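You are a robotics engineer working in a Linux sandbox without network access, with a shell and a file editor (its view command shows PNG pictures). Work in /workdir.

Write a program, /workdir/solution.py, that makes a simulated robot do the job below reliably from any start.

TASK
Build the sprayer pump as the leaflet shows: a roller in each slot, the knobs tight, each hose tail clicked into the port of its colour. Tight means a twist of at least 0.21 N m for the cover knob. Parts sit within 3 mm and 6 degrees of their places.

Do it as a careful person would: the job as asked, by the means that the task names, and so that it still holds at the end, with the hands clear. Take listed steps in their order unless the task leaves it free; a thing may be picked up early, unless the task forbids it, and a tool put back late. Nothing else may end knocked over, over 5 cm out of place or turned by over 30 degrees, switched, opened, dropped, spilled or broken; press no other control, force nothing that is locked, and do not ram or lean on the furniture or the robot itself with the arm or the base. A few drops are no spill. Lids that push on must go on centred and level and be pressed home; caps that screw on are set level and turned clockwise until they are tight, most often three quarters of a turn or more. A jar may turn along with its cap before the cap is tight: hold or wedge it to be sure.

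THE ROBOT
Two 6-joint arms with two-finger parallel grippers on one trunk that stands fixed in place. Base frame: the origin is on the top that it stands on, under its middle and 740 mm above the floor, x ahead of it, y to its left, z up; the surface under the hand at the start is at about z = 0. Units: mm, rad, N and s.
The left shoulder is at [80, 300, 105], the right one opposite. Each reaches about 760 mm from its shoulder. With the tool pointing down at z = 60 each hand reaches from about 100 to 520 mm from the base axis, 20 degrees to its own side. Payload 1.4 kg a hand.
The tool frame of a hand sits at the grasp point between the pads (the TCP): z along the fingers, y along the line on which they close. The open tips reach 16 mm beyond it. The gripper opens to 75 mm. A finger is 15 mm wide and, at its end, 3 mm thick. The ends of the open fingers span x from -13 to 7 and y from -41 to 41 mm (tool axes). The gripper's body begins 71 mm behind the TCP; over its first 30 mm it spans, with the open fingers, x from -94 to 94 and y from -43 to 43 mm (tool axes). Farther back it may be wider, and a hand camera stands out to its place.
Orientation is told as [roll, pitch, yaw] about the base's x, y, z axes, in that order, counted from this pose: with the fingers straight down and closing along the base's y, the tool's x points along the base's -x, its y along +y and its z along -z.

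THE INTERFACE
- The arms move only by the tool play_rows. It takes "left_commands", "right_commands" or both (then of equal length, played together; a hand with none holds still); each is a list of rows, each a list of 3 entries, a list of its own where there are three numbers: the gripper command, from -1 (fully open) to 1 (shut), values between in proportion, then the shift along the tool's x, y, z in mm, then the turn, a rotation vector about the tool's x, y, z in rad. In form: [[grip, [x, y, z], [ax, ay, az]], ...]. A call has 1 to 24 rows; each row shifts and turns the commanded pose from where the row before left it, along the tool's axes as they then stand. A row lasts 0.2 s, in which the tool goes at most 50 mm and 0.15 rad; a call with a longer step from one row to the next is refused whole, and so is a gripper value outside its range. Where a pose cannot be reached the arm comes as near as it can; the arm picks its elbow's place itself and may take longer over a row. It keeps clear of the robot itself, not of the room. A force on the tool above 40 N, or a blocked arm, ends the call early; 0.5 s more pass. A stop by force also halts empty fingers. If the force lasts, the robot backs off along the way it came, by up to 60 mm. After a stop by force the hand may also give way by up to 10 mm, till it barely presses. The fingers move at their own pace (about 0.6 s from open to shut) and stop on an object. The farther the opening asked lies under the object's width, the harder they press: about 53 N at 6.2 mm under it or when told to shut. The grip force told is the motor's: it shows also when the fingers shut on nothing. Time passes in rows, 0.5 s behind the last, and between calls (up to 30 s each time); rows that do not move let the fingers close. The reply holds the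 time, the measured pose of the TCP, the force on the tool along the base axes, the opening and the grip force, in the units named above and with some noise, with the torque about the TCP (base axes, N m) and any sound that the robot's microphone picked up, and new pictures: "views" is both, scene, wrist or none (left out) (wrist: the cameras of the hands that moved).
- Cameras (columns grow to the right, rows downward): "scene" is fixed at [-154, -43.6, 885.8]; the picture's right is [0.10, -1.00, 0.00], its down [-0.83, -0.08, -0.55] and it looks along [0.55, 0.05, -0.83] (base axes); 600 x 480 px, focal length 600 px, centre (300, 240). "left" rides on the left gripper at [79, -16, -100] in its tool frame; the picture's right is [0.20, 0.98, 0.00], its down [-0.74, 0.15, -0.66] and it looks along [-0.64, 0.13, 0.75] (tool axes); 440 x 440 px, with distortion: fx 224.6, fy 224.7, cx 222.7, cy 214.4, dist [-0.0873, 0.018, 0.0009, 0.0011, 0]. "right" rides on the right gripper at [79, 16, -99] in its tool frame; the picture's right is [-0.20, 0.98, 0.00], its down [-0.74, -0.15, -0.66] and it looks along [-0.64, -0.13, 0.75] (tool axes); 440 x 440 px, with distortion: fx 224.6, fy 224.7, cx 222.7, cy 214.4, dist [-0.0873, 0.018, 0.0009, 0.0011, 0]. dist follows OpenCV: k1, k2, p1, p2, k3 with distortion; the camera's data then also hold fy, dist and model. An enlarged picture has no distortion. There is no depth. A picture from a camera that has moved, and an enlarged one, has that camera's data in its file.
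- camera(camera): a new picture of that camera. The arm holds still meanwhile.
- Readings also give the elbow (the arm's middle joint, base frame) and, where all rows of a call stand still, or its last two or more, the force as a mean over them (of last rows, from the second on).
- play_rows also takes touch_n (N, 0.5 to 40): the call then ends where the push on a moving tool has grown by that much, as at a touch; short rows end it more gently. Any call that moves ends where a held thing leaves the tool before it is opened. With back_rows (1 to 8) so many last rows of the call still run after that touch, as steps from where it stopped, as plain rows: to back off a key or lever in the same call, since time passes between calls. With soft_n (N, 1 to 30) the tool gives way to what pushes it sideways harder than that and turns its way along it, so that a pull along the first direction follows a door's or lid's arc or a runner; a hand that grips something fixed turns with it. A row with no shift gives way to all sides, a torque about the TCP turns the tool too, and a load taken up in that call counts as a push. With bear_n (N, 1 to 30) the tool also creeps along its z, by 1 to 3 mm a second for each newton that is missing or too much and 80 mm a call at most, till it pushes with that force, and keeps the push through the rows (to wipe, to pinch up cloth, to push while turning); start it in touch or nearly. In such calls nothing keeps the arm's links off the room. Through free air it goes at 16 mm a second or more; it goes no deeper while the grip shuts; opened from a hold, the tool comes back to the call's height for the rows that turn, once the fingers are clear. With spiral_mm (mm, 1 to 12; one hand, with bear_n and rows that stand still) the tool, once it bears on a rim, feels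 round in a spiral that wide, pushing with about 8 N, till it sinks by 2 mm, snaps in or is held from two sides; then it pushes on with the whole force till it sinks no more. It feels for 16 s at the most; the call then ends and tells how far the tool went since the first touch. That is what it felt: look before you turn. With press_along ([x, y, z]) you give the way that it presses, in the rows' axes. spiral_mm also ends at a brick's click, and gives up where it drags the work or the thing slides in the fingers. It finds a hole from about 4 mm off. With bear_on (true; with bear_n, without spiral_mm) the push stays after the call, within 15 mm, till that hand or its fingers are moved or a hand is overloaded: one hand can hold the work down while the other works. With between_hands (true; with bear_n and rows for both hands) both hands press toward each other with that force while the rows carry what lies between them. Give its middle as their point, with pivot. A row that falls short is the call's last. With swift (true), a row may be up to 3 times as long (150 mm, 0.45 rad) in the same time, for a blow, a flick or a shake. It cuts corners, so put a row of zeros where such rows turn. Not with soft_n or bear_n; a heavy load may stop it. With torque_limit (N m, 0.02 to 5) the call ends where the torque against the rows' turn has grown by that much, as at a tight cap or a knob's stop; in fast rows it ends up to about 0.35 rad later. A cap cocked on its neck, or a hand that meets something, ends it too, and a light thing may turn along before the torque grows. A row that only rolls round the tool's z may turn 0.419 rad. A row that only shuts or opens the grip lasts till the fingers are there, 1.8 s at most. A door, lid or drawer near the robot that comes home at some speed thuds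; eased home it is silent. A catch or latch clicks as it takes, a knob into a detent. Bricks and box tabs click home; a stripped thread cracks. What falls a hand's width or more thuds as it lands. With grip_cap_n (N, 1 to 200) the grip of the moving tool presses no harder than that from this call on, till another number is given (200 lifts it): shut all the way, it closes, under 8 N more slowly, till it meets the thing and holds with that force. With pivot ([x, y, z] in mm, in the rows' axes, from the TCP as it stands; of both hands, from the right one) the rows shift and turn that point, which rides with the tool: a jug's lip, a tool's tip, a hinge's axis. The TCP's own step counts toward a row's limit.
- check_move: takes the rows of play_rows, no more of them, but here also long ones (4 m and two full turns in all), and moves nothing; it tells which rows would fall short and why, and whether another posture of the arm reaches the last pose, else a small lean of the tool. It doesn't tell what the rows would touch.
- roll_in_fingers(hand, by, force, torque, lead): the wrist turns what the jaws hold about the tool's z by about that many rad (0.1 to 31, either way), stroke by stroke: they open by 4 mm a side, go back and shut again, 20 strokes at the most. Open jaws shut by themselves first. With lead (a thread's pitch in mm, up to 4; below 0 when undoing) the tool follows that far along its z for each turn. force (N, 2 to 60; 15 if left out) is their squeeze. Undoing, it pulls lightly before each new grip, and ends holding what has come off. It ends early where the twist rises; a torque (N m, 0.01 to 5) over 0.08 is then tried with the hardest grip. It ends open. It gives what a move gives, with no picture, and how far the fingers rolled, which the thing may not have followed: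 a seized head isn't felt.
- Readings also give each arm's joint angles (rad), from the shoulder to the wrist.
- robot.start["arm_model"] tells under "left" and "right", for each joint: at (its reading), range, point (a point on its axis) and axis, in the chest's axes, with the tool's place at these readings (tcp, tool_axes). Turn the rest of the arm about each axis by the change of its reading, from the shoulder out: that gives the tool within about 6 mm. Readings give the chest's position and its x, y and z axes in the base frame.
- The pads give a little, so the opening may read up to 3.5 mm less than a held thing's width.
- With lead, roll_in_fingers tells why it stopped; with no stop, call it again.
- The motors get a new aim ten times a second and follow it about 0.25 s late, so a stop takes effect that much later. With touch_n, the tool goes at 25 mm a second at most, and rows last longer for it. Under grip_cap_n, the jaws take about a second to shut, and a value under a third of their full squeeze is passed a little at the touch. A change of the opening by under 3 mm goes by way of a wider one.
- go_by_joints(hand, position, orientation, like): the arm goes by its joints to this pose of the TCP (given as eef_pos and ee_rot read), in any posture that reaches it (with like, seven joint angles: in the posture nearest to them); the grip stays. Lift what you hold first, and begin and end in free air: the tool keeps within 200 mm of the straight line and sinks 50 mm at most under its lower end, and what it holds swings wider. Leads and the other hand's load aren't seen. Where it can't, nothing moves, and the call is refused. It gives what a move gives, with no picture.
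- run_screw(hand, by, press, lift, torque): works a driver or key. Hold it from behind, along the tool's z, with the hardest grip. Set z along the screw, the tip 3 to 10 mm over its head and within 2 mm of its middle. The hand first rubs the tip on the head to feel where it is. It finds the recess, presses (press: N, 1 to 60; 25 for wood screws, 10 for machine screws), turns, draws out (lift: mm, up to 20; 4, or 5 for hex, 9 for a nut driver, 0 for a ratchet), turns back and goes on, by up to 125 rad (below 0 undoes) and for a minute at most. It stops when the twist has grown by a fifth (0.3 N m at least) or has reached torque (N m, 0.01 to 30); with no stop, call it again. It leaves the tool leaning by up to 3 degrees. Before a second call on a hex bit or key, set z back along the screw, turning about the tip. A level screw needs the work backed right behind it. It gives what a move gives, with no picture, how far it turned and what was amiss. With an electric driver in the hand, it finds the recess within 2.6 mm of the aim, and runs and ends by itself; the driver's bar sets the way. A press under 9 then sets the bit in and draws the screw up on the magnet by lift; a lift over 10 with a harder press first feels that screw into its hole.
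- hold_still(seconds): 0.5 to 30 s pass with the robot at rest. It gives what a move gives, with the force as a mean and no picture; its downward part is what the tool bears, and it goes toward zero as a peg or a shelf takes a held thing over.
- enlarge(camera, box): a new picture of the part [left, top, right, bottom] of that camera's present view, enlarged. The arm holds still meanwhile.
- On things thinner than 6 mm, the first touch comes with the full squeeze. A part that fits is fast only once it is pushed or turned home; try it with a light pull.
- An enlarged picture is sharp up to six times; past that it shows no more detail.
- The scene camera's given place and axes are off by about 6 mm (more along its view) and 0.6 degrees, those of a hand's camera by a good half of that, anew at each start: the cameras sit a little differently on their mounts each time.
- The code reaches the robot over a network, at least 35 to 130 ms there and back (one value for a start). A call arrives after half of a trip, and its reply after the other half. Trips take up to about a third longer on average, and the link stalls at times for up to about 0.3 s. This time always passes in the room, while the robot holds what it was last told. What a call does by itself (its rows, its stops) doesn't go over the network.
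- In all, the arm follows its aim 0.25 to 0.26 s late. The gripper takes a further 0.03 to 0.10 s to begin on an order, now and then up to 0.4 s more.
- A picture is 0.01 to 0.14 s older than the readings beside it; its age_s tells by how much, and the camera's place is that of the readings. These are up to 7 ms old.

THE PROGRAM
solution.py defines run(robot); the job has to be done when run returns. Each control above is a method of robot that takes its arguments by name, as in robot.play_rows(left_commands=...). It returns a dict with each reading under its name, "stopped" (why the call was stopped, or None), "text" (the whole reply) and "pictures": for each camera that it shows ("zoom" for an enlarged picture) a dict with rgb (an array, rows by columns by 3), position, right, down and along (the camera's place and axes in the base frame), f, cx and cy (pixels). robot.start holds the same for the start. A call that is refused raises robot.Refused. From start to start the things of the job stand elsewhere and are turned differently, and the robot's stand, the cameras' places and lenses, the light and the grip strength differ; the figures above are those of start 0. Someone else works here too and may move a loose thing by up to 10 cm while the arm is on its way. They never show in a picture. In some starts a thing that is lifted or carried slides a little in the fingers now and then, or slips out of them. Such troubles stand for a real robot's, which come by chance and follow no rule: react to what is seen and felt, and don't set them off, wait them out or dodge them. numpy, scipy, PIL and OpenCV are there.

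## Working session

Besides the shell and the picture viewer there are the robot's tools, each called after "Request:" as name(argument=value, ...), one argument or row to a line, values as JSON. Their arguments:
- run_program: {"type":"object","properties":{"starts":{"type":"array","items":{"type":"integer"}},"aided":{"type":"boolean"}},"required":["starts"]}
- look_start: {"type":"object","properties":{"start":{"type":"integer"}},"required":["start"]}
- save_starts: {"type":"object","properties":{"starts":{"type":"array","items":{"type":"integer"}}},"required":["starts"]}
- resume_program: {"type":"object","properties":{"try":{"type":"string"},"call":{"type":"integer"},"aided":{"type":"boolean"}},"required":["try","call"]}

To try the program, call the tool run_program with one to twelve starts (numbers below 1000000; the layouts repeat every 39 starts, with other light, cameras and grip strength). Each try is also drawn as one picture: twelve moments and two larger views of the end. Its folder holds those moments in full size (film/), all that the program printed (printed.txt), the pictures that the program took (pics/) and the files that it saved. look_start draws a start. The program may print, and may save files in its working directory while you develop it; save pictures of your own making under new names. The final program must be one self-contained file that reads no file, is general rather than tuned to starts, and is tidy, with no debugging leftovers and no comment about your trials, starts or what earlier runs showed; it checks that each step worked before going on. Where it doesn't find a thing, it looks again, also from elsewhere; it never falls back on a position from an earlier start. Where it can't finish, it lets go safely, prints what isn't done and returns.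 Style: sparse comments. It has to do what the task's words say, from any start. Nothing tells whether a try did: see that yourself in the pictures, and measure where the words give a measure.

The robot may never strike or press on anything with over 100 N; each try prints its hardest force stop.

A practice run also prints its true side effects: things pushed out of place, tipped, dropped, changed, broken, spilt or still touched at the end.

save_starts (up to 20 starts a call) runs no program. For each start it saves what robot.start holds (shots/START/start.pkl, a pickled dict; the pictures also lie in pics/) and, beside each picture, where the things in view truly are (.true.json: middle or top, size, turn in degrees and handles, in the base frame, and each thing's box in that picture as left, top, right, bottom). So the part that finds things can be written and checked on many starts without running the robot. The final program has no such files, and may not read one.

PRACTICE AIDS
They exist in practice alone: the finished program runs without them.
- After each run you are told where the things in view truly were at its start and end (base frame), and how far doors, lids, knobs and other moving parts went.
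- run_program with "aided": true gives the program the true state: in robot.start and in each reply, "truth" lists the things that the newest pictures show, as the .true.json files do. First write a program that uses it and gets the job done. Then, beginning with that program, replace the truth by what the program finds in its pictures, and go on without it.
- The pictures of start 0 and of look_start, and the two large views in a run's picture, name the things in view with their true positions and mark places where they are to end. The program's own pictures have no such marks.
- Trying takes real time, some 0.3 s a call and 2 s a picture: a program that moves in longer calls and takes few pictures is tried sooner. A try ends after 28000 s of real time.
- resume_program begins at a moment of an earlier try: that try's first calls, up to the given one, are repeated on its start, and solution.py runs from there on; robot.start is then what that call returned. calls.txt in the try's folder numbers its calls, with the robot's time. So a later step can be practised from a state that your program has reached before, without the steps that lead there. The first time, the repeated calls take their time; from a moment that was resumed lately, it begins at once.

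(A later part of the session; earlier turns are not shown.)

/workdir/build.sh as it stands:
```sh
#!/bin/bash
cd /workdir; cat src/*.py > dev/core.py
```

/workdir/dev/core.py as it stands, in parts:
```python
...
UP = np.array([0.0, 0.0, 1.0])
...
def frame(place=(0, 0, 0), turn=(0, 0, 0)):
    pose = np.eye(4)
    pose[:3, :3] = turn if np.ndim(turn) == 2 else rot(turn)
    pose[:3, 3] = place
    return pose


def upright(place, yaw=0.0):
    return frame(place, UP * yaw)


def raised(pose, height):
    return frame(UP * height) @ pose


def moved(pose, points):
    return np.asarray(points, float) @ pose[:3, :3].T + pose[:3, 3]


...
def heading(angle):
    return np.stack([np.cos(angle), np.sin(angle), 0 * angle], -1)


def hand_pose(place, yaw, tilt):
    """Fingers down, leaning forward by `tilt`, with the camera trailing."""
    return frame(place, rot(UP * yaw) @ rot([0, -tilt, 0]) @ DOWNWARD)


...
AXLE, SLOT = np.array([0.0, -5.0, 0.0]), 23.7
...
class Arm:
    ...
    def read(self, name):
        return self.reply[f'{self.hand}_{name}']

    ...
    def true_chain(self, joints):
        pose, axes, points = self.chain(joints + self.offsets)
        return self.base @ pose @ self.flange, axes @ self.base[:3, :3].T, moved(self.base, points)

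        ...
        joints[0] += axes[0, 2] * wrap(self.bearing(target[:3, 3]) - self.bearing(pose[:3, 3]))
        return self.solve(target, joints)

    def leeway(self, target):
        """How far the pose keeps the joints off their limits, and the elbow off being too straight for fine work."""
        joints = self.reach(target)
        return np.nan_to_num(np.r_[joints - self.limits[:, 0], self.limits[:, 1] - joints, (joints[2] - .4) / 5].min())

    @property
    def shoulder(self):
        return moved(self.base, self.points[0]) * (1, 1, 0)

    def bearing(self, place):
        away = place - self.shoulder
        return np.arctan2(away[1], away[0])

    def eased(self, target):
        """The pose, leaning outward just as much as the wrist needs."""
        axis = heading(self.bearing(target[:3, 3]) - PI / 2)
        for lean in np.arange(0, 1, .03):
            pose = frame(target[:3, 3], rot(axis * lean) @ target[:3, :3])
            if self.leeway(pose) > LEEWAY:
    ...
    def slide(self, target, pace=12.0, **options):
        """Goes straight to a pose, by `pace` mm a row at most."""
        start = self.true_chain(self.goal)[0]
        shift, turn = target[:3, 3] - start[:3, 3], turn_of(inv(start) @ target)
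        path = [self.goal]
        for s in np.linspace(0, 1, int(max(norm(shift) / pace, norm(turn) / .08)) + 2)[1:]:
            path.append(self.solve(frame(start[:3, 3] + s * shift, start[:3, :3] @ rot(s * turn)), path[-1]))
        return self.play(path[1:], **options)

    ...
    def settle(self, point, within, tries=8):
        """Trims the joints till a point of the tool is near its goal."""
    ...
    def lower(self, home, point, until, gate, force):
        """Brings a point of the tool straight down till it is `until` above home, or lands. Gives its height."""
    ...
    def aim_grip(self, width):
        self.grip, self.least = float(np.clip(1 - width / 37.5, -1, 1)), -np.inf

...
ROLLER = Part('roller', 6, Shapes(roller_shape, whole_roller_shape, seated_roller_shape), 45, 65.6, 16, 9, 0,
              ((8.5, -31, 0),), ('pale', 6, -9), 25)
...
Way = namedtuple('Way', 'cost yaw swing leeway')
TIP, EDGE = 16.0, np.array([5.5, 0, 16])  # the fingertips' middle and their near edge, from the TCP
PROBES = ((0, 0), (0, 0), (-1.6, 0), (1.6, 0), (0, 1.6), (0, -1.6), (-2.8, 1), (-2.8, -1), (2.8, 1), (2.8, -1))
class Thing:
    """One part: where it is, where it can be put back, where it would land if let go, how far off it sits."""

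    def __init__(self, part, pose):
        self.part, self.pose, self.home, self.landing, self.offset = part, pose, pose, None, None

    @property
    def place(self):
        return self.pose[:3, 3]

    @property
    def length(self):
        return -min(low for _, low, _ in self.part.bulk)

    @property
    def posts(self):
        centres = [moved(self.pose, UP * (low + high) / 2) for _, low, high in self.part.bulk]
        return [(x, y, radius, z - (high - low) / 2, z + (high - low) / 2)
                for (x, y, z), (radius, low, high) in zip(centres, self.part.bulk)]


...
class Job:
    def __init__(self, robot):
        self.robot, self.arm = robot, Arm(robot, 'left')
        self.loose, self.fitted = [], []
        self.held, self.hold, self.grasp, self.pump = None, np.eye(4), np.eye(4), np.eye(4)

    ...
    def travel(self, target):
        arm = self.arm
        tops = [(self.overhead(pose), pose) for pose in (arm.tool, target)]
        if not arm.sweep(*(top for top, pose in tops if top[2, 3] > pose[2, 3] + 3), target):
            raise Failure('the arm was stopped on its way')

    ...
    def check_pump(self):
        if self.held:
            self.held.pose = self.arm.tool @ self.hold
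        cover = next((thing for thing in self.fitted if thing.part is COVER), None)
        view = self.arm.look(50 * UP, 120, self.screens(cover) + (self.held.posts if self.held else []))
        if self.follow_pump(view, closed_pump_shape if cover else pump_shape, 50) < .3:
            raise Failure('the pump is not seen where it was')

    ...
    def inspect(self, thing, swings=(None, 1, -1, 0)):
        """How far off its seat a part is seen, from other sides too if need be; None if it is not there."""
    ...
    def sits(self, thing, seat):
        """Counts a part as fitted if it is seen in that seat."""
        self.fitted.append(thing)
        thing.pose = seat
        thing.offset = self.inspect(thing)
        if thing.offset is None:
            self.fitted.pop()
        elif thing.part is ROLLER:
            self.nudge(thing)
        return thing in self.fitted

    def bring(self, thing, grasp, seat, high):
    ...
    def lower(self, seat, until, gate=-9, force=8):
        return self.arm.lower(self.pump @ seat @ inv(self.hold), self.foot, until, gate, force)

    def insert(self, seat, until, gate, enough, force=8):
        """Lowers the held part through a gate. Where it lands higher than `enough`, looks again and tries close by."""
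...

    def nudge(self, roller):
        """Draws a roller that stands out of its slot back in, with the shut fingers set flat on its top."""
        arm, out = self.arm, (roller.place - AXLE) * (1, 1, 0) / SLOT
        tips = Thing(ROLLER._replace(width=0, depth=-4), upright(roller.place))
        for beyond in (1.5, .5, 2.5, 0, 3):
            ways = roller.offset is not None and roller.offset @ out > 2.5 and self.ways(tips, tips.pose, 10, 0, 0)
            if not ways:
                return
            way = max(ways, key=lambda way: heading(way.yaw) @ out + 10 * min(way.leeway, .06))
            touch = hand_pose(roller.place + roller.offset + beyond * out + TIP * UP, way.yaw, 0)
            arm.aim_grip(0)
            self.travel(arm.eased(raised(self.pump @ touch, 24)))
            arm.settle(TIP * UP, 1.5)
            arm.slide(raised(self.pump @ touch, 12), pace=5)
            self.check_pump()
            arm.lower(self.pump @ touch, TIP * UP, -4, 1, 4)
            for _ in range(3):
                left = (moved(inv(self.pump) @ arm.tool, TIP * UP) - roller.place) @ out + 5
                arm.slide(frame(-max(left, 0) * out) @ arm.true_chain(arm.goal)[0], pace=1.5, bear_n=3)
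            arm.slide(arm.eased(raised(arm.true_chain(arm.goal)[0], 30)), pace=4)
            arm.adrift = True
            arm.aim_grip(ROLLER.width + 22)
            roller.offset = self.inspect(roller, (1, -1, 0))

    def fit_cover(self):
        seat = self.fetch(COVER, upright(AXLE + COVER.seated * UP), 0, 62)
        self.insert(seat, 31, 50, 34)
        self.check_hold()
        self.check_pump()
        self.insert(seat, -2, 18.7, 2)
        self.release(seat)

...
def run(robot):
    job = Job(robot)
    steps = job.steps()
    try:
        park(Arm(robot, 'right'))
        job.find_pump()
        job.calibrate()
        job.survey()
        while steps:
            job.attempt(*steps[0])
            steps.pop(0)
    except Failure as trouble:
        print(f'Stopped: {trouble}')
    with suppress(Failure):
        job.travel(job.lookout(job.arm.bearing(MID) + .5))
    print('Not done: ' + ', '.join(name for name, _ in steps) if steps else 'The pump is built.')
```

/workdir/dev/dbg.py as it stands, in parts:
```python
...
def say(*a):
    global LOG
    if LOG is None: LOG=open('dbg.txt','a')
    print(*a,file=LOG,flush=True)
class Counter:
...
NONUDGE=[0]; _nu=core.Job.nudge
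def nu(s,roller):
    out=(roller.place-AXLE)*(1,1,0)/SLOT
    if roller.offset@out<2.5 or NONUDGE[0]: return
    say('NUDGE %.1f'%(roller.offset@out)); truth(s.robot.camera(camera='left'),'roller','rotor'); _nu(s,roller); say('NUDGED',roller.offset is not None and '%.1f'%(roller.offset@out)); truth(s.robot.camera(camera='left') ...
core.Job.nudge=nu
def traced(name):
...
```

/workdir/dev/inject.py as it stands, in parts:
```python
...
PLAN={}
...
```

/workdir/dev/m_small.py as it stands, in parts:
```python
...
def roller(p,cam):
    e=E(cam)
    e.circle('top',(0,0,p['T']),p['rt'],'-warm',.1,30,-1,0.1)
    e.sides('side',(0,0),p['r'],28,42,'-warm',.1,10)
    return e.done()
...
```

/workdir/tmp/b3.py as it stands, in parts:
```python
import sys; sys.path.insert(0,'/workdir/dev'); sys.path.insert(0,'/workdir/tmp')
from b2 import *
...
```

```bash
cd /workdir && python3 - <<'E'
import sys; sys.path.insert(0,'/workdir/tmp'); from ed import *
s=open(J).read()
a=s.index('    def nudge(self, roller):'); b=s.index('    def fit_cover(self):')
s=s[:a]+'''    def nudge(self, roller, offset):
        """Draws a roller that stands out of its slot back in, with the shut fingers flat on its top. True if it is home."""
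        arm, out = self.arm, (roller.place - AXLE) * (1, 1, 0) / SLOT
        tips = Thing(ROLLER._replace(width=0, depth=-4), upright(roller.place))
        for beyond in (1.5, .5, 2.5, 0, 3):
            ways = self.ways(tips, tips.pose, 10, 0, 0) if offset is not None and offset @ out > 2.5 else []
            if not ways:
                break
            way = max(ways, key=lambda way: heading(way.yaw) @ out + 10 * min(way.leeway, .06))
            touch = hand_pose(roller.place + offset + beyond * out + TIP * UP, way.yaw, 0)
            arm.aim_grip(0)
            self.travel(arm.eased(raised(self.pump @ touch, 24)))
            arm.settle(TIP * UP, 1.5)
            arm.slide(raised(self.pump @ touch, 12), pace=5)
            self.check_pump()
            arm.lower(self.pump @ touch, TIP * UP, -4, 1, 4)
            for _ in range(3):
                left = (moved(inv(self.pump) @ arm.tool, TIP * UP) - roller.place) @ out + 5
                arm.slide(frame(-max(left, 0) * out) @ arm.wanted, pace=1.5, bear_n=3)
            arm.slide(arm.eased(raised(arm.wanted, 30)), pace=4)
            arm.adrift = True
            arm.aim_grip(ROLLER.width + 22)
            offset = self.inspect(roller, (1, -1, 0))
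        return offset is not None and offset @ out < 3

'''+s[b:]
s=s.replace('arm.true_chain(arm.goal)[0]','arm.wanted')
open(J,'w').write(s)
s=open(A).read().replace('self.true_chain(self.goal)[0]','self.wanted'); open(A,'w').write(s)
sub(A,'''    @property
    def width(self):''','''    @property
    def wanted(self):
        return self.true_chain(self.goal)[0]

    @property
    def width(self):''')
sub(J,'''        thing.offset = self.inspect(thing)
        if thing.offset is None:
            self.fitted.pop()
        elif thing.part is ROLLER:
            self.nudge(thing)
        return thing in self.fitted
''','''        offset = self.inspect(thing)
        if offset is None:
            self.fitted.pop()
        elif thing.part is ROLLER and not self.nudge(thing, offset):
            self.flaws.append('the seating of a roller')
        return offset is not None
''')
sub(J,'''    """One part: where it is, where it can be put back, where it would land if let go, how far off it sits."""''','''    """One part: where it is, where it can be put back, and where it would land if let go."""''')
sub(J,'''self.part, self.pose, self.home, self.landing, self.offset = part, pose, pose, None, None''','''self.part, self.pose, self.home, self.landing = part, pose, pose, None''')
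sub(J,'''self.loose, self.fitted = [], []''','''self.loose, self.fitted, self.flaws = [], [], []''')
sub(J,'''    print('Not done: ' + ', '.join(name for name, _ in steps) if steps else 'The pump is built.')''','''    undone = job.flaws + [name for name, _ in steps]
    print('Not done: ' + ', '.join(undone) if undone else 'The pump is built.')''')
sub(J,'''TIP, EDGE = 16.0, np.array([5.5, 0, 16])  # the fingertips' middle and their near edge, from the TCP''','''TIP, EDGE = 16.0, 5.5  # the fingers' end and their near edge, from the TCP''')
s=open(J).read().replace('EDGE[0]','EDGE'); open(J,'w').write(s)
s=open(D).read(); a=s.index('def nu(s,roller):'); b=s.index('core.Job.nudge=nu')
s=s[:a]+'''def nu(s,roller,offset):
    out=(roller.place-AXLE)*(1,1,0)/SLOT
    if offset@out<=2.5 or NONUDGE[0]: return True
    say('NUDGE %.1f'%(offset@out)); r=_nu(s,roller,offset); say('NUDGED',r); return r
'''+s[b:]; open(D,'w').write(s)
E
./build.sh; grep -n "EDGE" src/*.py; python3 -m pyflakes dev/core.py; awk 'length>130' dev/core.py | wc -l; cat dev/mock.py | head -60
```

```text
src/e_job.py:26:TIP, EDGE = 16.0, 5.5  # the fingers' end and their near edge, from the TCP
src/e_job.py:214:            low, budget = drop and drop + EDGE * abs(tilt), min(plans)[0] - 6 * abs(tilt)
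src/e_job.py:451:        self.insert(seat, self.depth + 2.5 + EDGE * (PI - lean_of(self.grasp)), 30.5, 22)
0
import sys,os,pickle; sys.path.insert(0,'/workdir/dev'); os.makedirs('/tmp/mock',exist_ok=True); os.chdir('/tmp/mock'); open('dbg.txt','w')
import dbg; dbg.SAVE=False
from dbg import *
class Fake:
    class Refused(Exception): pass
    start={}
    def __init__(s): s.t=0; s.w=75; s.k=0; s.tz=.1
    def reply(s,stop=None,text=''):
        a=s.job.arm; q=a.solve(s.pose,s.q,a.chain); s.q=q; ang=np.zeros(len(a.used)); ang[a.used]=q
        return dict(clock=s.t,left_eef_pos=s.pose[:3,3],left_ee_rot=Rotation.from_matrix(s.pose[:3,:3]@DOWNWARD).as_euler('xyz'),left_force=[0,0,2],left_torque=[0,0,s.tz],left_grip_width=s.w,left_grip_force=0,stopped=stop,text=text,**{'left_joint angles':ang})
    def play_rows(s,left_commands,**o):
        assert 0<len(left_commands)<=24
        for g,d,r in left_commands:
            assert norm(d)<=50 and (norm(r)<=.15 or o.get('swift')),(d,r); s.pose=s.pose@frame(d,r); s.t+=.2
        s.t+=.7; s.w=(1-g)*37.5 if g<1 else s.want-1.5
        if 'torque_limit' in o:
            s.k+=1; s.tz=.1
            if s.k%5==0: s.tz=.6; return s.reply('torque')
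        return s.reply(text='heard: snap\n')
    def go_by_joints(s,hand,position,orientation,like): return s.reply()
    def enlarge(s,camera,box):
        C=s.pose@s.job.arm.told_mount
        return dict(pictures=dict(zoom=dict(rgb=np.zeros((440,440,3),np.uint8),f=500,cx=220,cy=220,position=C[:3,3],right=C[:3,0],down=C[:3,1],along=C[:3,2])))
    def camera(s,camera): return dict(pictures=dict(scene=dict(rgb=np.zeros((9,9,3),np.uint8))))
def make(path='/workdir/runs/024_start1/ck_survey.pkl'):
    f=Fake(); job=restore(f,path); f.job=job; f.pose=job.arm.told(); f.q=job.arm.motors
    fresh=core.Job.__new__(core.Job)
    job.arm.least,job.arm.sound=-np.inf,''
    job.arm.adrift=True
    for t in job.loose: t.home,t.landing,t.offset=t.pose,None,0
    _c=core.Arm.clasp
    def clasp(s,w,*a,**k): f.want=w; return _c(s,w,*a,**k)
    core.Arm.clasp=clasp
    core.fit=lambda sights,prior,*a,**k: Fit(prior,.9,200)
    core.View.search=lambda s,shape,pose,*a:[(.9,frame((2.5,0,0))@pose if shape is seated_roller_shape else pose)]
    core.seek=lambda view,part,place,radius,yaws=None: Fit(upright(place,0 if yaws is None else yaws[0]),.9,200)
    return job
if __name__=='__main__':
    job=make()
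    for name,step in job.steps():
        job.attempt(name,step)
    job.travel(job.lookout(job.arm.bearing(MID)+.5))
python3.13: No module named pyflakes
```

```bash
cd /workdir && sed -i 's/    job.arm.adrift=True/    job.arm.adrift=True; job.flaws=[]/; s/frame((2.5,0,0))@pose/frame((3.5,0,0))@pose/' dev/mock.py && time python3 dev/mock.py && grep -c NUDGE /tmp/mock/dbg.txt; grep "FAIL\|NUDGE\|STEP" /tmp/mock/dbg.txt | head -30
cat > solution.py <<'E'
import sys; sys.path.insert(0,'/workdir/dev')
from dbg import *
import inject
S=lambda n,d:('roller %d'%n,'stray',d)
inject.PLAN.update({39:[S(3,5),S(5,7)],40:[S(4,5),S(6,7)],41:[S(3,4),S(6,10)],42:[S(4,4),S(5,10)],43:[S(1,3),S(2,3),S(5,5)],44:[S(3,5),S(4,5),S(6,5)]})
def run(robot):
    core.run(Counter(robot))
E
```

```text
2
STEP rotor call 49 t 99 02:34:27
STEP roller 1 call 90 t 37 02:34:34
STEP roller 2 call 125 t 75 02:34:35
STEP roller 3 call 163 t 120 02:34:36
NUDGE 3.5
NUDGED False
STEP roller 4 call 327 t 348 02:34:40
STEP roller 5 call 363 t 382 02:34:43
STEP roller 6 call 400 t 422 02:34:45
STEP cover call 436 t 458 02:34:47
STEP bearing call 485 t 503 02:34:50
STEP knob 1 call 526 t 539 02:34:52
STEP knob 2 call 588 t 625 02:34:57
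STEP knob 3 call 651 t 726 02:34:59
STEP green hose tail call 715 t 839 02:35:01
STEP red hose tail call 749 t 873 02:35:03
real	0m37.783s
user	0m37.790s
sys	0m0.128s
```

Request:
run_program(
  starts=[39,40,41,42,43,44,45,46,47,48,49,50],
  aided=true,
)

```text
start 39: the program ran to its end; ended at 1424 s after 1018 calls; force stops 0; side effects: none; picture: runs/044_start39/film.png
truly, at the start (base frame, mm): rotor middle [537.0, 134.0, 60.0], turned -135.0 degrees; roller middle [527.0, 258.0, 30.0], turned -135.0 degrees; roller middle [491.0, 223.0, 30.0], turned -135.0 degrees; roller middle [456.0, 187.0, 30.0], turned -135.0 degrees; roller middle [490.0, 295.0, 30.0], turned -135.0 degrees; roller middle [455.0, 260.0, 30.0], turned -135.0 degrees; roller middle [419.0, 224.0, 30.0], turned -135.0 degrees; pump cover middle [261.0, -140.0, 39.0], turned -135.0 degrees; bearing middle [329.0, 166.0, 24.0], turned -135.0 degrees; cover knob middle [202.0, -4.0, 26.0], turned -135.0 degrees; cover knob middle [158.0, -47.0, 26.0], turned -135.0 degrees; cover knob middle [114.0, -91.0, 26.0], turned -135.0 degrees; green hose tail middle [279.0, 117.0, 43.0], turned -135.0 degrees; red hose tail middle [237.0, 74.0, 43.0], turned -135.0 degrees; lid middle [315.0, -428.0, 173.0], turned -135.0 degrees; spray can middle [315.0, -428.0, 89.0], turned -135.0 degrees
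truly, at the end (base frame, mm): rotor middle [361.0, 50.0, 70.0], turned -134.0 degrees; roller middle [385.0, 44.0, 50.0], turned -142.0 degrees; roller middle [344.0, 33.0, 50.0], turned 138.0 degrees; roller middle [377.0, 67.0, 50.0], turned -120.0 degrees; roller middle [355.0, 73.0, 50.0], turned -60.0 degrees; roller middle [338.0, 56.0, 50.0], turned 83.0 degrees; pump cover middle [370.0, 40.0, 79.0], turned -136.0 degrees; bearing middle [361.0, 50.0, 86.0], turned -146.0 degrees; cover knob middle [403.0, 7.0, 88.0], turned -87.0 degrees; cover knob middle [379.0, 99.0, 88.0], turned -29.0 degrees; cover knob middle [311.0, 32.0, 88.0], turned -31.0 degrees; green hose tail middle [426.0, 107.0, 69.0], turned -135.0 degrees; red hose tail middle [303.0, -14.0, 69.0], turned -135.0 degrees; lid middle [315.0, -428.0, 173.0], turned -135.0 degrees; spray can middle [315.0, -428.0, 89.0], turned -135.0 degrees; ear defenders middle [159.0, -499.0, 41.0], turned -155.0 degrees
rotor: it slipped out of the fingers
The pump is built.

start 40: the program ran to its end; ended at 1486 s after 1134 calls; force stops 0; side effects: none; picture: runs/044_start40/film.png
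truly, at the start (base frame, mm): rotor middle [537.0, 134.0, 60.0], turned -135.0 degrees; roller middle [527.0, 258.0, 30.0], turned -135.0 degrees; roller middle [491.0, 223.0, 30.0], turned -135.0 degrees; roller middle [456.0, 187.0, 30.0], turned -135.0 degrees; roller middle [490.0, 295.0, 30.0], turned -135.0 degrees; roller middle [455.0, 260.0, 30.0], turned -135.0 degrees; roller middle [419.0, 224.0, 30.0], turned -135.0 degrees; pump cover middle [261.0, -140.0, 39.0], turned -135.0 degrees; bearing middle [329.0, 166.0, 24.0], turned -135.0 degrees; cover knob middle [202.0, -4.0, 26.0], turned -135.0 degrees; cover knob middle [158.0, -47.0, 26.0], turned -135.0 degrees; cover knob middle [114.0, -91.0, 26.0], turned -135.0 degrees; green hose tail middle [279.0, 117.0, 43.0], turned -135.0 degrees; red hose tail middle [237.0, 74.0, 43.0], turned -135.0 degrees; lid middle [315.0, -428.0, 173.0], turned -135.0 degrees; spray can middle [315.0, -428.0, 89.0], turned -135.0 degrees
truly, at the end (base frame, mm): rotor middle [360.0, 50.0, 70.0], turned -134.0 degrees; roller middle [385.0, 44.0, 50.0], turned -128.0 degrees; roller middle [344.0, 34.0, 50.0], turned 124.0 degrees; roller middle [377.0, 67.0, 50.0], turned -102.0 degrees; roller middle [354.0, 73.0, 50.0], turned -112.0 degrees; roller middle [338.0, 56.0, 50.0], turned 77.0 degrees; pump cover middle [370.0, 41.0, 79.0], turned -135.0 degrees; bearing middle [360.0, 51.0, 86.0], turned -151.0 degrees; cover knob middle [403.0, 8.0, 88.0], turned -86.0 degrees; cover knob middle [378.0, 100.0, 88.0], turned -40.0 degrees; cover knob middle [311.0, 33.0, 88.0], turned -32.0 degrees; green hose tail middle [425.0, 107.0, 69.0], turned -135.0 degrees; red hose tail middle [303.0, -14.0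, 69.0], turned -135.0 degrees; lid middle [315.0, -428.0, 173.0], turned -135.0 degrees; spray can middle [315.0, -428.0, 89.0], turned -135.0 degrees; pump body middle [370.0, 41.0, 49.0], turned -135.0 degrees
The pump is built.

start 41: the program ran to its end; ended at 1392 s after 1042 calls; force stops 0; side effects: none; picture: runs/044_start41/film.png
truly, at the start (base frame, mm): rotor middle [537.0, 134.0, 60.0], turned -135.0 degrees; roller middle [527.0, 258.0, 30.0], turned -135.0 degrees; roller middle [491.0, 223.0, 30.0], turned -135.0 degrees; roller middle [456.0, 187.0, 30.0], turned -135.0 degrees; roller middle [490.0, 295.0, 30.0], turned -135.0 degrees; roller middle [455.0, 260.0, 30.0], turned -135.0 degrees; roller middle [419.0, 224.0, 30.0], turned -135.0 degrees; pump cover middle [261.0, -140.0, 39.0], turned -135.0 degrees; bearing middle [329.0, 166.0, 24.0], turned -135.0 degrees; cover knob middle [202.0, -4.0, 26.0], turned -135.0 degrees; cover knob middle [158.0, -47.0, 26.0], turned -135.0 degrees; cover knob middle [114.0, -91.0, 26.0], turned -135.0 degrees; green hose tail middle [279.0, 117.0, 43.0], turned -135.0 degrees; red hose tail middle [237.0, 74.0, 43.0], turned -135.0 degrees; lid middle [315.0, -428.0, 173.0], turned -135.0 degrees; spray can middle [315.0, -428.0, 89.0], turned -135.0 degrees
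truly, at the end (base frame, mm): rotor middle [360.0, 50.0, 70.0], turned -135.0 degrees; roller middle [383.0, 44.0, 50.0], turned -142.0 degrees; roller middle [344.0, 34.0, 50.0], turned 125.0 degrees; roller middle [378.0, 68.0, 50.0], turned -123.0 degrees; roller middle [354.0, 75.0, 50.0], turned -67.0 degrees; roller middle [338.0, 56.0, 50.0], turned 82.0 degrees; pump cover middle [370.0, 40.0, 79.0], turned -135.0 degrees; bearing middle [360.0, 50.0, 86.0], turned -155.0 degrees; cover knob middle [403.0, 8.0, 88.0], turned -73.0 degrees; cover knob middle [379.0, 100.0, 88.0], turned -29.0 degrees; cover knob middle [311.0, 33.0, 88.0], turned -34.0 degrees; green hose tail middle [425.0, 107.0, 69.0], turned -134.0 degrees; red hose tail middle [303.0, -14.0, 69.0], turned -135.0 degrees; lid middle [315.0, -428.0, 173.0], turned -135.0 degrees; spray can middle [315.0, -428.0, 89.0], turned -135.0 degrees; pump body middle [370.0, 41.0, 49.0], turned -135.0 degrees
The pump is built.

start 42: the program ran to its end; ended at 1575 s after 1112 calls; force stops 0; side effects: none; picture: runs/044_start42/film.png
truly, at the start (base frame, mm): rotor middle [537.0, 134.0, 60.0], turned -135.0 degrees; roller middle [527.0, 258.0, 30.0], turned -135.0 degrees; roller middle [491.0, 223.0, 30.0], turned -135.0 degrees; roller middle [456.0, 187.0, 30.0], turned -135.0 degrees; roller middle [490.0, 295.0, 30.0], turned -135.0 degrees; roller middle [455.0, 260.0, 30.0], turned -135.0 degrees; roller middle [419.0, 224.0, 30.0], turned -135.0 degrees; pump cover middle [261.0, -140.0, 39.0], turned -135.0 degrees; bearing middle [329.0, 166.0, 24.0], turned -135.0 degrees; cover knob middle [202.0, -4.0, 26.0], turned -135.0 degrees; cover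 knob middle [158.0, -47.0, 26.0], turned -135.0 degrees; cover knob middle [114.0, -91.0, 26.0], turned -135.0 degrees; green hose tail middle [279.0, 117.0, 43.0], turned -135.0 degrees; red hose tail middle [237.0, 74.0, 43.0], turned -135.0 degrees; lid middle [315.0, -428.0, 173.0], turned -135.0 degrees; spray can middle [315.0, -428.0, 89.0], turned -135.0 degrees
truly, at the end (base frame, mm): rotor middle [361.0, 51.0, 70.0], turned -136.0 degrees; roller middle [385.0, 44.0, 50.0], turned -147.0 degrees; roller middle [344.0, 34.0, 50.0], turned 13.0 degrees; roller middle [378.0, 67.0, 50.0], turned -112.0 degrees; roller middle [355.0, 73.0, 50.0], turned -15.0 degrees; roller middle [338.0, 57.0, 50.0], turned 77.0 degrees; pump cover middle [370.0, 40.0, 79.0], turned -136.0 degrees; bearing middle [361.0, 50.0, 86.0], turned -146.0 degrees; cover knob middle [403.0, 8.0, 88.0], turned -87.0 degrees; cover knob middle [379.0, 100.0, 88.0], turned -42.0 degrees; cover knob middle [311.0, 33.0, 88.0], turned -44.0 degrees; green hose tail middle [426.0, 107.0, 69.0], turned -135.0 degrees; red hose tail middle [303.0, -14.0, 69.0], turned -135.0 degrees; lid middle [315.0, -428.0, 173.0], turned -135.0 degrees; spray can middle [315.0, -428.0, 89.0], turned -135.0 degrees; ear defenders middle [159.0, -499.0, 41.0], turned -155.0 degrees
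The pump is built.

start 43: the program ran to its end; ended at 1437 s after 1028 calls; force stops 0; side effects: none; picture: runs/044_start43/film.png
truly, at the start (base frame, mm): rotor middle [537.0, 134.0, 60.0], turned -135.0 degrees; roller middle [527.0, 258.0, 30.0], turned -135.0 degrees; roller middle [491.0, 223.0, 30.0], turned -135.0 degrees; roller middle [456.0, 187.0, 30.0], turned -135.0 degrees; roller middle [490.0, 295.0, 30.0], turned -135.0 degrees; roller middle [455.0, 260.0, 30.0], turned -135.0 degrees; roller middle [419.0, 224.0, 30.0], turned -135.0 degrees; pump cover middle [261.0, -140.0, 39.0], turned -135.0 degrees; bearing middle [329.0, 166.0, 24.0], turned -135.0 degrees; cover knob middle [202.0, -4.0, 26.0], turned -135.0 degrees; cover knob middle [158.0, -47.0, 26.0], turned -135.0 degrees; cover knob middle [114.0, -91.0, 26.0], turned -135.0 degrees; green hose tail middle [279.0, 117.0, 43.0], turned -135.0 degrees; lid middle [315.0, -428.0, 173.0], turned -135.0 degrees; spray can middle [315.0, -428.0, 89.0], turned -135.0 degrees; pump body middle [370.0, 40.0, 49.0], turned -135.0 degrees
truly, at the end (base frame, mm): rotor middle [361.0, 51.0, 70.0], turned -135.0 degrees; roller middle [384.0, 45.0, 50.0], turned -143.0 degrees; roller middle [343.0, 33.0, 50.0], turned 151.0 degrees; roller middle [377.0, 68.0, 50.0], turned -121.0 degrees; roller middle [355.0, 75.0, 50.0], turned -59.0 degrees; roller middle [336.0, 57.0, 50.0], turned 78.0 degrees; pump cover middle [370.0, 41.0, 79.0], turned -135.0 degrees; bearing middle [361.0, 51.0, 86.0], turned -143.0 degrees; cover knob middle [403.0, 8.0, 88.0], turned -66.0 degrees; cover knob middle [311.0, 33.0, 88.0], turned -34.0 degrees; red hose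 tail middle [303.0, -14.0, 69.0], turned -135.0 degrees; lid middle [315.0, -428.0, 173.0], turned -135.0 degrees; spray can middle [315.0, -428.0, 89.0], turned -135.0 degrees; pump body middle [370.0, 41.0, 49.0], turned -135.0 degrees; ear defenders middle [159.0, -499.0, 41.0], turned -155.0 degrees; sprayer pump board middle [357.0, 53.0, 15.0], turned -135.0 degrees
The pump is built.

start 44: the program ran to its end; ended at 1497 s after 1081 calls; force stops 0; side effects: none; picture: runs/044_start44/film.png
truly, at the start (base frame, mm): rotor middle [537.0, 134.0, 60.0], turned -135.0 degrees; roller middle [527.0, 258.0, 30.0], turned -135.0 degrees; roller middle [491.0, 223.0, 30.0], turned -135.0 degrees; roller middle [456.0, 187.0, 30.0], turned -135.0 degrees; roller middle [490.0, 295.0, 30.0], turned -135.0 degrees; roller middle [455.0, 260.0, 30.0], turned -135.0 degrees; roller middle [419.0, 224.0, 30.0], turned -135.0 degrees; pump cover middle [261.0, -140.0, 39.0], turned -135.0 degrees; bearing middle [329.0, 166.0, 24.0], turned -135.0 degrees; cover knob middle [202.0, -4.0, 26.0], turned -135.0 degrees; cover knob middle [158.0, -47.0, 26.0], turned -135.0 degrees; cover knob middle [114.0, -91.0, 26.0], turned -135.0 degrees; green hose tail middle [279.0, 117.0, 43.0], turned -135.0 degrees; red hose tail middle [237.0, 74.0, 43.0], turned -135.0 degrees; lid middle [315.0, -428.0, 173.0], turned -135.0 degrees; spray can middle [315.0, -428.0, 89.0], turned -135.0 degrees
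truly, at the end (base frame, mm): rotor middle [361.0, 49.0, 70.0], turned -135.0 degrees; roller middle [384.0, 43.0, 50.0], turned -143.0 degrees; roller middle [367.0, 26.0, 50.0], turned 174.0 degrees; roller middle [344.0, 33.0, 50.0], turned 138.0 degrees; roller middle [378.0, 66.0, 50.0], turned -103.0 degrees; roller middle [355.0, 72.0, 50.0], turned -66.0 degrees; roller middle [338.0, 55.0, 50.0], turned 82.0 degrees; pump cover middle [370.0, 39.0, 79.0], turned -135.0 degrees; bearing middle [361.0, 49.0, 86.0], turned -147.0 degrees; cover knob middle [403.0, 7.0, 88.0], turned -69.0 degrees; cover knob middle [379.0, 99.0, 88.0], turned -29.0 degrees; cover knob middle [311.0, 32.0, 88.0], turned -33.0 degrees; green hose tail middle [425.0, 106.0, 69.0], turned -135.0 degrees; red hose tail middle [303.0, -15.0, 69.0], turned -135.0 degrees; lid middle [315.0, -428.0, 173.0], turned -135.0 degrees; spray can middle [315.0, -428.0, 89.0], turned -135.0 degrees
The pump is built.

start 45: the program ran to its end; ended at 1288 s after 954 calls; force stops 0; side effects: none; picture: runs/044_start45/film.png
truly, at the start (base frame, mm): rotor middle [537.0, 134.0, 60.0], turned -135.0 degrees; roller middle [527.0, 258.0, 30.0], turned -135.0 degrees; roller middle [491.0, 223.0, 30.0], turned -135.0 degrees; roller middle [456.0, 187.0, 30.0], turned -135.0 degrees; roller middle [490.0, 295.0, 30.0], turned -135.0 degrees; roller middle [455.0, 260.0, 30.0], turned -135.0 degrees; roller middle [419.0, 224.0, 30.0], turned -135.0 degrees; pump cover middle [261.0, -140.0, 39.0], turned -135.0 degrees; bearing middle [329.0, 166.0, 24.0], turned -135.0 degrees; cover knob middle [202.0, -4.0, 26.0], turned -135.0 degrees; cover knob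 middle [158.0, -47.0, 26.0], turned -135.0 degrees; cover knob middle [114.0, -91.0, 26.0], turned -135.0 degrees; green hose tail middle [279.0, 117.0, 43.0], turned -135.0 degrees; lid middle [315.0, -428.0, 173.0], turned -135.0 degrees; spray can middle [315.0, -428.0, 89.0], turned -135.0 degrees; pump body middle [370.0, 40.0, 49.0], turned -135.0 degrees
truly, at the end (base frame, mm): rotor middle [361.0, 51.0, 70.0], turned -134.0 degrees; roller middle [383.0, 45.0, 50.0], turned -142.0 degrees; roller middle [343.0, 34.0, 50.0], turned 141.0 degrees; roller middle [377.0, 67.0, 50.0], turned -127.0 degrees; roller middle [354.0, 73.0, 50.0], turned -60.0 degrees; roller middle [336.0, 57.0, 50.0], turned 83.0 degrees; pump cover middle [370.0, 41.0, 79.0], turned -135.0 degrees; bearing middle [360.0, 51.0, 86.0], turned -147.0 degrees; cover knob middle [403.0, 8.0, 88.0], turned -65.0 degrees; cover knob middle [378.0, 100.0, 88.0], turned -28.0 degrees; cover knob middle [311.0, 33.0, 88.0], turned -30.0 degrees; green hose tail middle [425.0, 107.0, 69.0], turned -135.0 degrees; red hose tail middle [303.0, -14.0, 69.0], turned -135.0 degrees; lid middle [315.0, -428.0, 173.0], turned -135.0 degrees; spray can middle [315.0, -428.0, 89.0], turned -135.0 degrees; pump body middle [370.0, 41.0, 49.0], turned -135.0 degrees
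The pump is built.

start 46: the program ran to its end; ended at 1356 s after 1014 calls; force stops 0; side effects: none; picture: runs/044_start46/film.png
truly, at the start (base frame, mm): rotor middle [537.0, 134.0, 60.0], turned -135.0 degrees; roller middle [527.0, 258.0, 30.0], turned -135.0 degrees; roller middle [491.0, 223.0, 30.0], turned -135.0 degrees; roller middle [456.0, 187.0, 30.0], turned -135.0 degrees; roller middle [490.0, 295.0, 30.0], turned -135.0 degrees; roller middle [455.0, 260.0, 30.0], turned -135.0 degrees; roller middle [419.0, 224.0, 30.0], turned -135.0 degrees; pump cover middle [261.0, -140.0, 39.0], turned -135.0 degrees; bearing middle [329.0, 166.0, 24.0], turned -135.0 degrees; cover knob middle [202.0, -4.0, 26.0], turned -135.0 degrees; cover knob middle [158.0, -47.0, 26.0], turned -135.0 degrees; cover knob middle [114.0, -91.0, 26.0], turned -135.0 degrees; green hose tail middle [279.0, 117.0, 43.0], turned -135.0 degrees; red hose tail middle [237.0, 74.0, 43.0], turned -135.0 degrees; lid middle [315.0, -428.0, 173.0], turned -135.0 degrees; spray can middle [315.0, -428.0, 89.0], turned -135.0 degrees
truly, at the end (base frame, mm): rotor middle [360.0, 51.0, 70.0], turned -135.0 degrees; roller middle [383.0, 45.0, 50.0], turned -142.0 degrees; roller middle [366.0, 28.0, 50.0], turned 173.0 degrees; roller middle [344.0, 34.0, 50.0], turned 119.0 degrees; roller middle [377.0, 67.0, 50.0], turned -121.0 degrees; roller middle [354.0, 73.0, 50.0], turned -60.0 degrees; roller middle [337.0, 56.0, 50.0], turned 85.0 degrees; pump cover middle [370.0, 41.0, 79.0], turned -135.0 degrees; bearing middle [361.0, 51.0, 86.0], turned -141.0 degrees; cover knob middle [403.0, 8.0, 88.0], turned -72.0 degrees; cover knob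 middle [378.0, 100.0, 88.0], turned -27.0 degrees; cover knob middle [311.0, 33.0, 88.0], turned -33.0 degrees; green hose tail middle [425.0, 108.0, 69.0], turned -135.0 degrees; red hose tail middle [303.0, -14.0, 69.0], turned -135.0 degrees; lid middle [315.0, -428.0, 173.0], turned -135.0 degrees; spray can middle [315.0, -428.0, 89.0], turned -135.0 degrees
bearing: it slipped out of the fingers
bearing: it slipped out of the fingers
The pump is built.

start 47: the program ran to its end; ended at 1412 s after 1008 calls; force stops 0; side effects: none; picture: runs/044_start47/film.png
truly, at the start (base frame, mm): rotor middle [537.0, 134.0, 60.0], turned -135.0 degrees; roller middle [527.0, 258.0, 30.0], turned -135.0 degrees; roller middle [491.0, 223.0, 30.0], turned -135.0 degrees; roller middle [456.0, 187.0, 30.0], turned -135.0 degrees; roller middle [490.0, 295.0, 30.0], turned -135.0 degrees; roller middle [455.0, 260.0, 30.0], turned -135.0 degrees; roller middle [419.0, 224.0, 30.0], turned -135.0 degrees; pump cover middle [261.0, -140.0, 39.0], turned -135.0 degrees; bearing middle [329.0, 166.0, 24.0], turned -135.0 degrees; cover knob middle [202.0, -4.0, 26.0], turned -135.0 degrees; cover knob middle [158.0, -47.0, 26.0], turned -135.0 degrees; cover knob middle [114.0, -91.0, 26.0], turned -135.0 degrees; green hose tail middle [279.0, 117.0, 43.0], turned -135.0 degrees; red hose tail middle [237.0, 74.0, 43.0], turned -135.0 degrees; lid middle [315.0, -428.0, 173.0], turned -135.0 degrees; spray can middle [315.0, -428.0, 89.0], turned -135.0 degrees
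truly, at the end (base frame, mm): rotor middle [361.0, 50.0, 70.0], turned -135.0 degrees; roller middle [384.0, 44.0, 50.0], turned -148.0 degrees; roller middle [344.0, 33.0, 50.0], turned 126.0 degrees; roller middle [378.0, 67.0, 50.0], turned -128.0 degrees; roller middle [355.0, 73.0, 50.0], turned -60.0 degrees; roller middle [339.0, 56.0, 50.0], turned 79.0 degrees; pump cover middle [371.0, 40.0, 79.0], turned -136.0 degrees; bearing middle [361.0, 50.0, 86.0], turned -145.0 degrees; cover knob middle [403.0, 7.0, 88.0], turned -72.0 degrees; cover knob middle [379.0, 99.0, 88.0], turned -31.0 degrees; cover knob middle [311.0, 33.0, 88.0], turned -49.0 degrees; red hose tail middle [304.0, -14.0, 69.0], turned -135.0 degrees; lid middle [315.0, -428.0, 173.0], turned -135.0 degrees; spray can middle [315.0, -428.0, 89.0], turned -135.0 degrees; pump body middle [370.0, 41.0, 49.0], turned -135.0 degrees; ear defenders middle [159.0, -499.0, 41.0], turned -155.0 degrees
knob 3: it is no longer where it was
The pump is built.

start 48: the program ran to its end; ended at 1433 s after 1005 calls; force stops 0; side effects: none; picture: runs/044_start48/film.png
truly, at the start (base frame, mm): rotor middle [537.0, 134.0, 60.0], turned -135.0 degrees; roller middle [527.0, 258.0, 30.0], turned -135.0 degrees; roller middle [491.0, 223.0, 30.0], turned -135.0 degrees; roller middle [456.0, 187.0, 30.0], turned -135.0 degrees; roller middle [490.0, 295.0, 30.0], turned -135.0 degrees; roller middle [455.0, 260.0, 30.0], turned -135.0 degrees; roller middle [419.0, 224.0, 30.0], turned -135.0 degrees; pump cover middle [261.0, -140.0, 39.0], turned -135.0 degrees; bearing middle [329.0, 166.0, 24.0], turned -135.0 degrees; cover knob middle [202.0, -4.0,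 26.0], turned -135.0 degrees; cover knob middle [158.0, -47.0, 26.0], turned -135.0 degrees; cover knob middle [114.0, -91.0, 26.0], turned -135.0 degrees; green hose tail middle [279.0, 117.0, 43.0], turned -135.0 degrees; red hose tail middle [237.0, 74.0, 43.0], turned -135.0 degrees; lid middle [315.0, -428.0, 173.0], turned -135.0 degrees; spray can middle [315.0, -428.0, 89.0], turned -135.0 degrees
truly, at the end (base frame, mm): rotor middle [360.0, 50.0, 70.0], turned -136.0 degrees; roller middle [383.0, 43.0, 50.0], turned -140.0 degrees; roller middle [344.0, 33.0, 50.0], turned 138.0 degrees; roller middle [378.0, 66.0, 50.0], turned -102.0 degrees; roller middle [354.0, 73.0, 50.0], turned -69.0 degrees; roller middle [337.0, 56.0, 50.0], turned 79.0 degrees; pump cover middle [370.0, 40.0, 79.0], turned -135.0 degrees; bearing middle [360.0, 50.0, 86.0], turned -151.0 degrees; cover knob middle [403.0, 7.0, 88.0], turned -72.0 degrees; cover knob middle [378.0, 100.0, 88.0], turned -28.0 degrees; cover knob middle [311.0, 32.0, 88.0], turned -32.0 degrees; green hose tail middle [425.0, 107.0, 69.0], turned -135.0 degrees; red hose tail middle [303.0, -14.0, 69.0], turned -135.0 degrees; lid middle [315.0, -428.0, 173.0], turned -135.0 degrees; spray can middle [315.0, -428.0, 89.0], turned -135.0 degrees; ear defenders middle [159.0, -499.0, 41.0], turned -155.0 degrees
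The pump is built.

start 49: the program ran to its end; ended at 1335 s after 935 calls; force stops 0; side effects: none; picture: runs/044_start49/film.png
truly, at the start (base frame, mm): rotor middle [537.0, 134.0, 60.0], turned -135.0 degrees; roller middle [527.0, 258.0, 30.0], turned -135.0 degrees; roller middle [491.0, 223.0, 30.0], turned -135.0 degrees; roller middle [456.0, 187.0, 30.0], turned -135.0 degrees; roller middle [490.0, 295.0, 30.0], turned -135.0 degrees; roller middle [455.0, 260.0, 30.0], turned -135.0 degrees; roller middle [419.0, 224.0, 30.0], turned -135.0 degrees; pump cover middle [261.0, -140.0, 39.0], turned -135.0 degrees; bearing middle [329.0, 166.0, 24.0], turned -135.0 degrees; cover knob middle [202.0, -4.0, 26.0], turned -135.0 degrees; cover knob middle [158.0, -47.0, 26.0], turned -135.0 degrees; cover knob middle [114.0, -91.0, 26.0], turned -135.0 degrees; green hose tail middle [279.0, 117.0, 43.0], turned -135.0 degrees; red hose tail middle [237.0, 74.0, 43.0], turned -135.0 degrees; lid middle [315.0, -428.0, 173.0], turned -135.0 degrees; spray can middle [315.0, -428.0, 89.0], turned -135.0 degrees
truly, at the end (base frame, mm): rotor middle [361.0, 50.0, 70.0], turned -135.0 degrees; roller middle [383.0, 44.0, 50.0], turned -143.0 degrees; roller middle [344.0, 32.0, 50.0], turned 146.0 degrees; roller middle [378.0, 66.0, 50.0], turned -120.0 degrees; roller middle [354.0, 73.0, 50.0], turned -67.0 degrees; roller middle [338.0, 56.0, 50.0], turned 82.0 degrees; pump cover middle [370.0, 40.0, 79.0], turned -135.0 degrees; bearing middle [361.0, 50.0, 86.0], turned -147.0 degrees; cover knob middle [403.0, 8.0, 88.0], turned -61.0 degrees; cover knob middle [379.0, 100.0, 88.0], turned -27.0 degrees; cover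 knob middle [311.0, 32.0, 88.0], turned -35.0 degrees; green hose tail middle [425.0, 107.0, 69.0], turned -135.0 degrees; red hose tail middle [303.0, -14.0, 69.0], turned -135.0 degrees; lid middle [315.0, -428.0, 173.0], turned -135.0 degrees; spray can middle [315.0, -428.0, 89.0], turned -135.0 degrees; pump body middle [370.0, 41.0, 49.0], turned -135.0 degrees
The pump is built.

start 50: the program ran to its end; ended at 1358 s after 957 calls; force stops 0; side effects: none; picture: runs/044_start50/film.png
truly, at the start (base frame, mm): rotor middle [537.0, 134.0, 60.0], turned -135.0 degrees; roller middle [527.0, 258.0, 30.0], turned -135.0 degrees; roller middle [491.0, 223.0, 30.0], turned -135.0 degrees; roller middle [456.0, 187.0, 30.0], turned -135.0 degrees; roller middle [490.0, 295.0, 30.0], turned -135.0 degrees; roller middle [455.0, 260.0, 30.0], turned -135.0 degrees; roller middle [419.0, 224.0, 30.0], turned -135.0 degrees; pump cover middle [261.0, -140.0, 39.0], turned -135.0 degrees; bearing middle [329.0, 166.0, 24.0], turned -135.0 degrees; cover knob middle [202.0, -4.0, 26.0], turned -135.0 degrees; cover knob middle [158.0, -47.0, 26.0], turned -135.0 degrees; cover knob middle [114.0, -91.0, 26.0], turned -135.0 degrees; green hose tail middle [279.0, 117.0, 43.0], turned -135.0 degrees; red hose tail middle [237.0, 74.0, 43.0], turned -135.0 degrees; lid middle [315.0, -428.0, 173.0], turned -135.0 degrees; spray can middle [315.0, -428.0, 89.0], turned -135.0 degrees
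truly, at the end (base frame, mm): rotor middle [360.0, 50.0, 70.0], turned -135.0 degrees; roller middle [383.0, 44.0, 50.0], turned -146.0 degrees; roller middle [366.0, 27.0, 50.0], turned 162.0 degrees; roller middle [343.0, 33.0, 50.0], turned 123.0 degrees; roller middle [377.0, 67.0, 50.0], turned -124.0 degrees; roller middle [354.0, 73.0, 50.0], turned -62.0 degrees; roller middle [338.0, 57.0, 50.0], turned 77.0 degrees; pump cover middle [370.0, 41.0, 79.0], turned -135.0 degrees; bearing middle [360.0, 50.0, 86.0], turned -145.0 degrees; cover knob middle [403.0, 7.0, 88.0], turned -72.0 degrees; cover knob middle [379.0, 100.0, 88.0], turned -28.0 degrees; cover knob middle [311.0, 32.0, 88.0], turned -34.0 degrees; green hose tail middle [425.0, 107.0, 69.0], turned -135.0 degrees; red hose tail middle [303.0, -14.0, 69.0], turned -135.0 degrees; lid middle [315.0, -428.0, 173.0], turned -135.0 degrees; spray can middle [315.0, -428.0, 89.0], turned -135.0 degrees
The pump is built.
```

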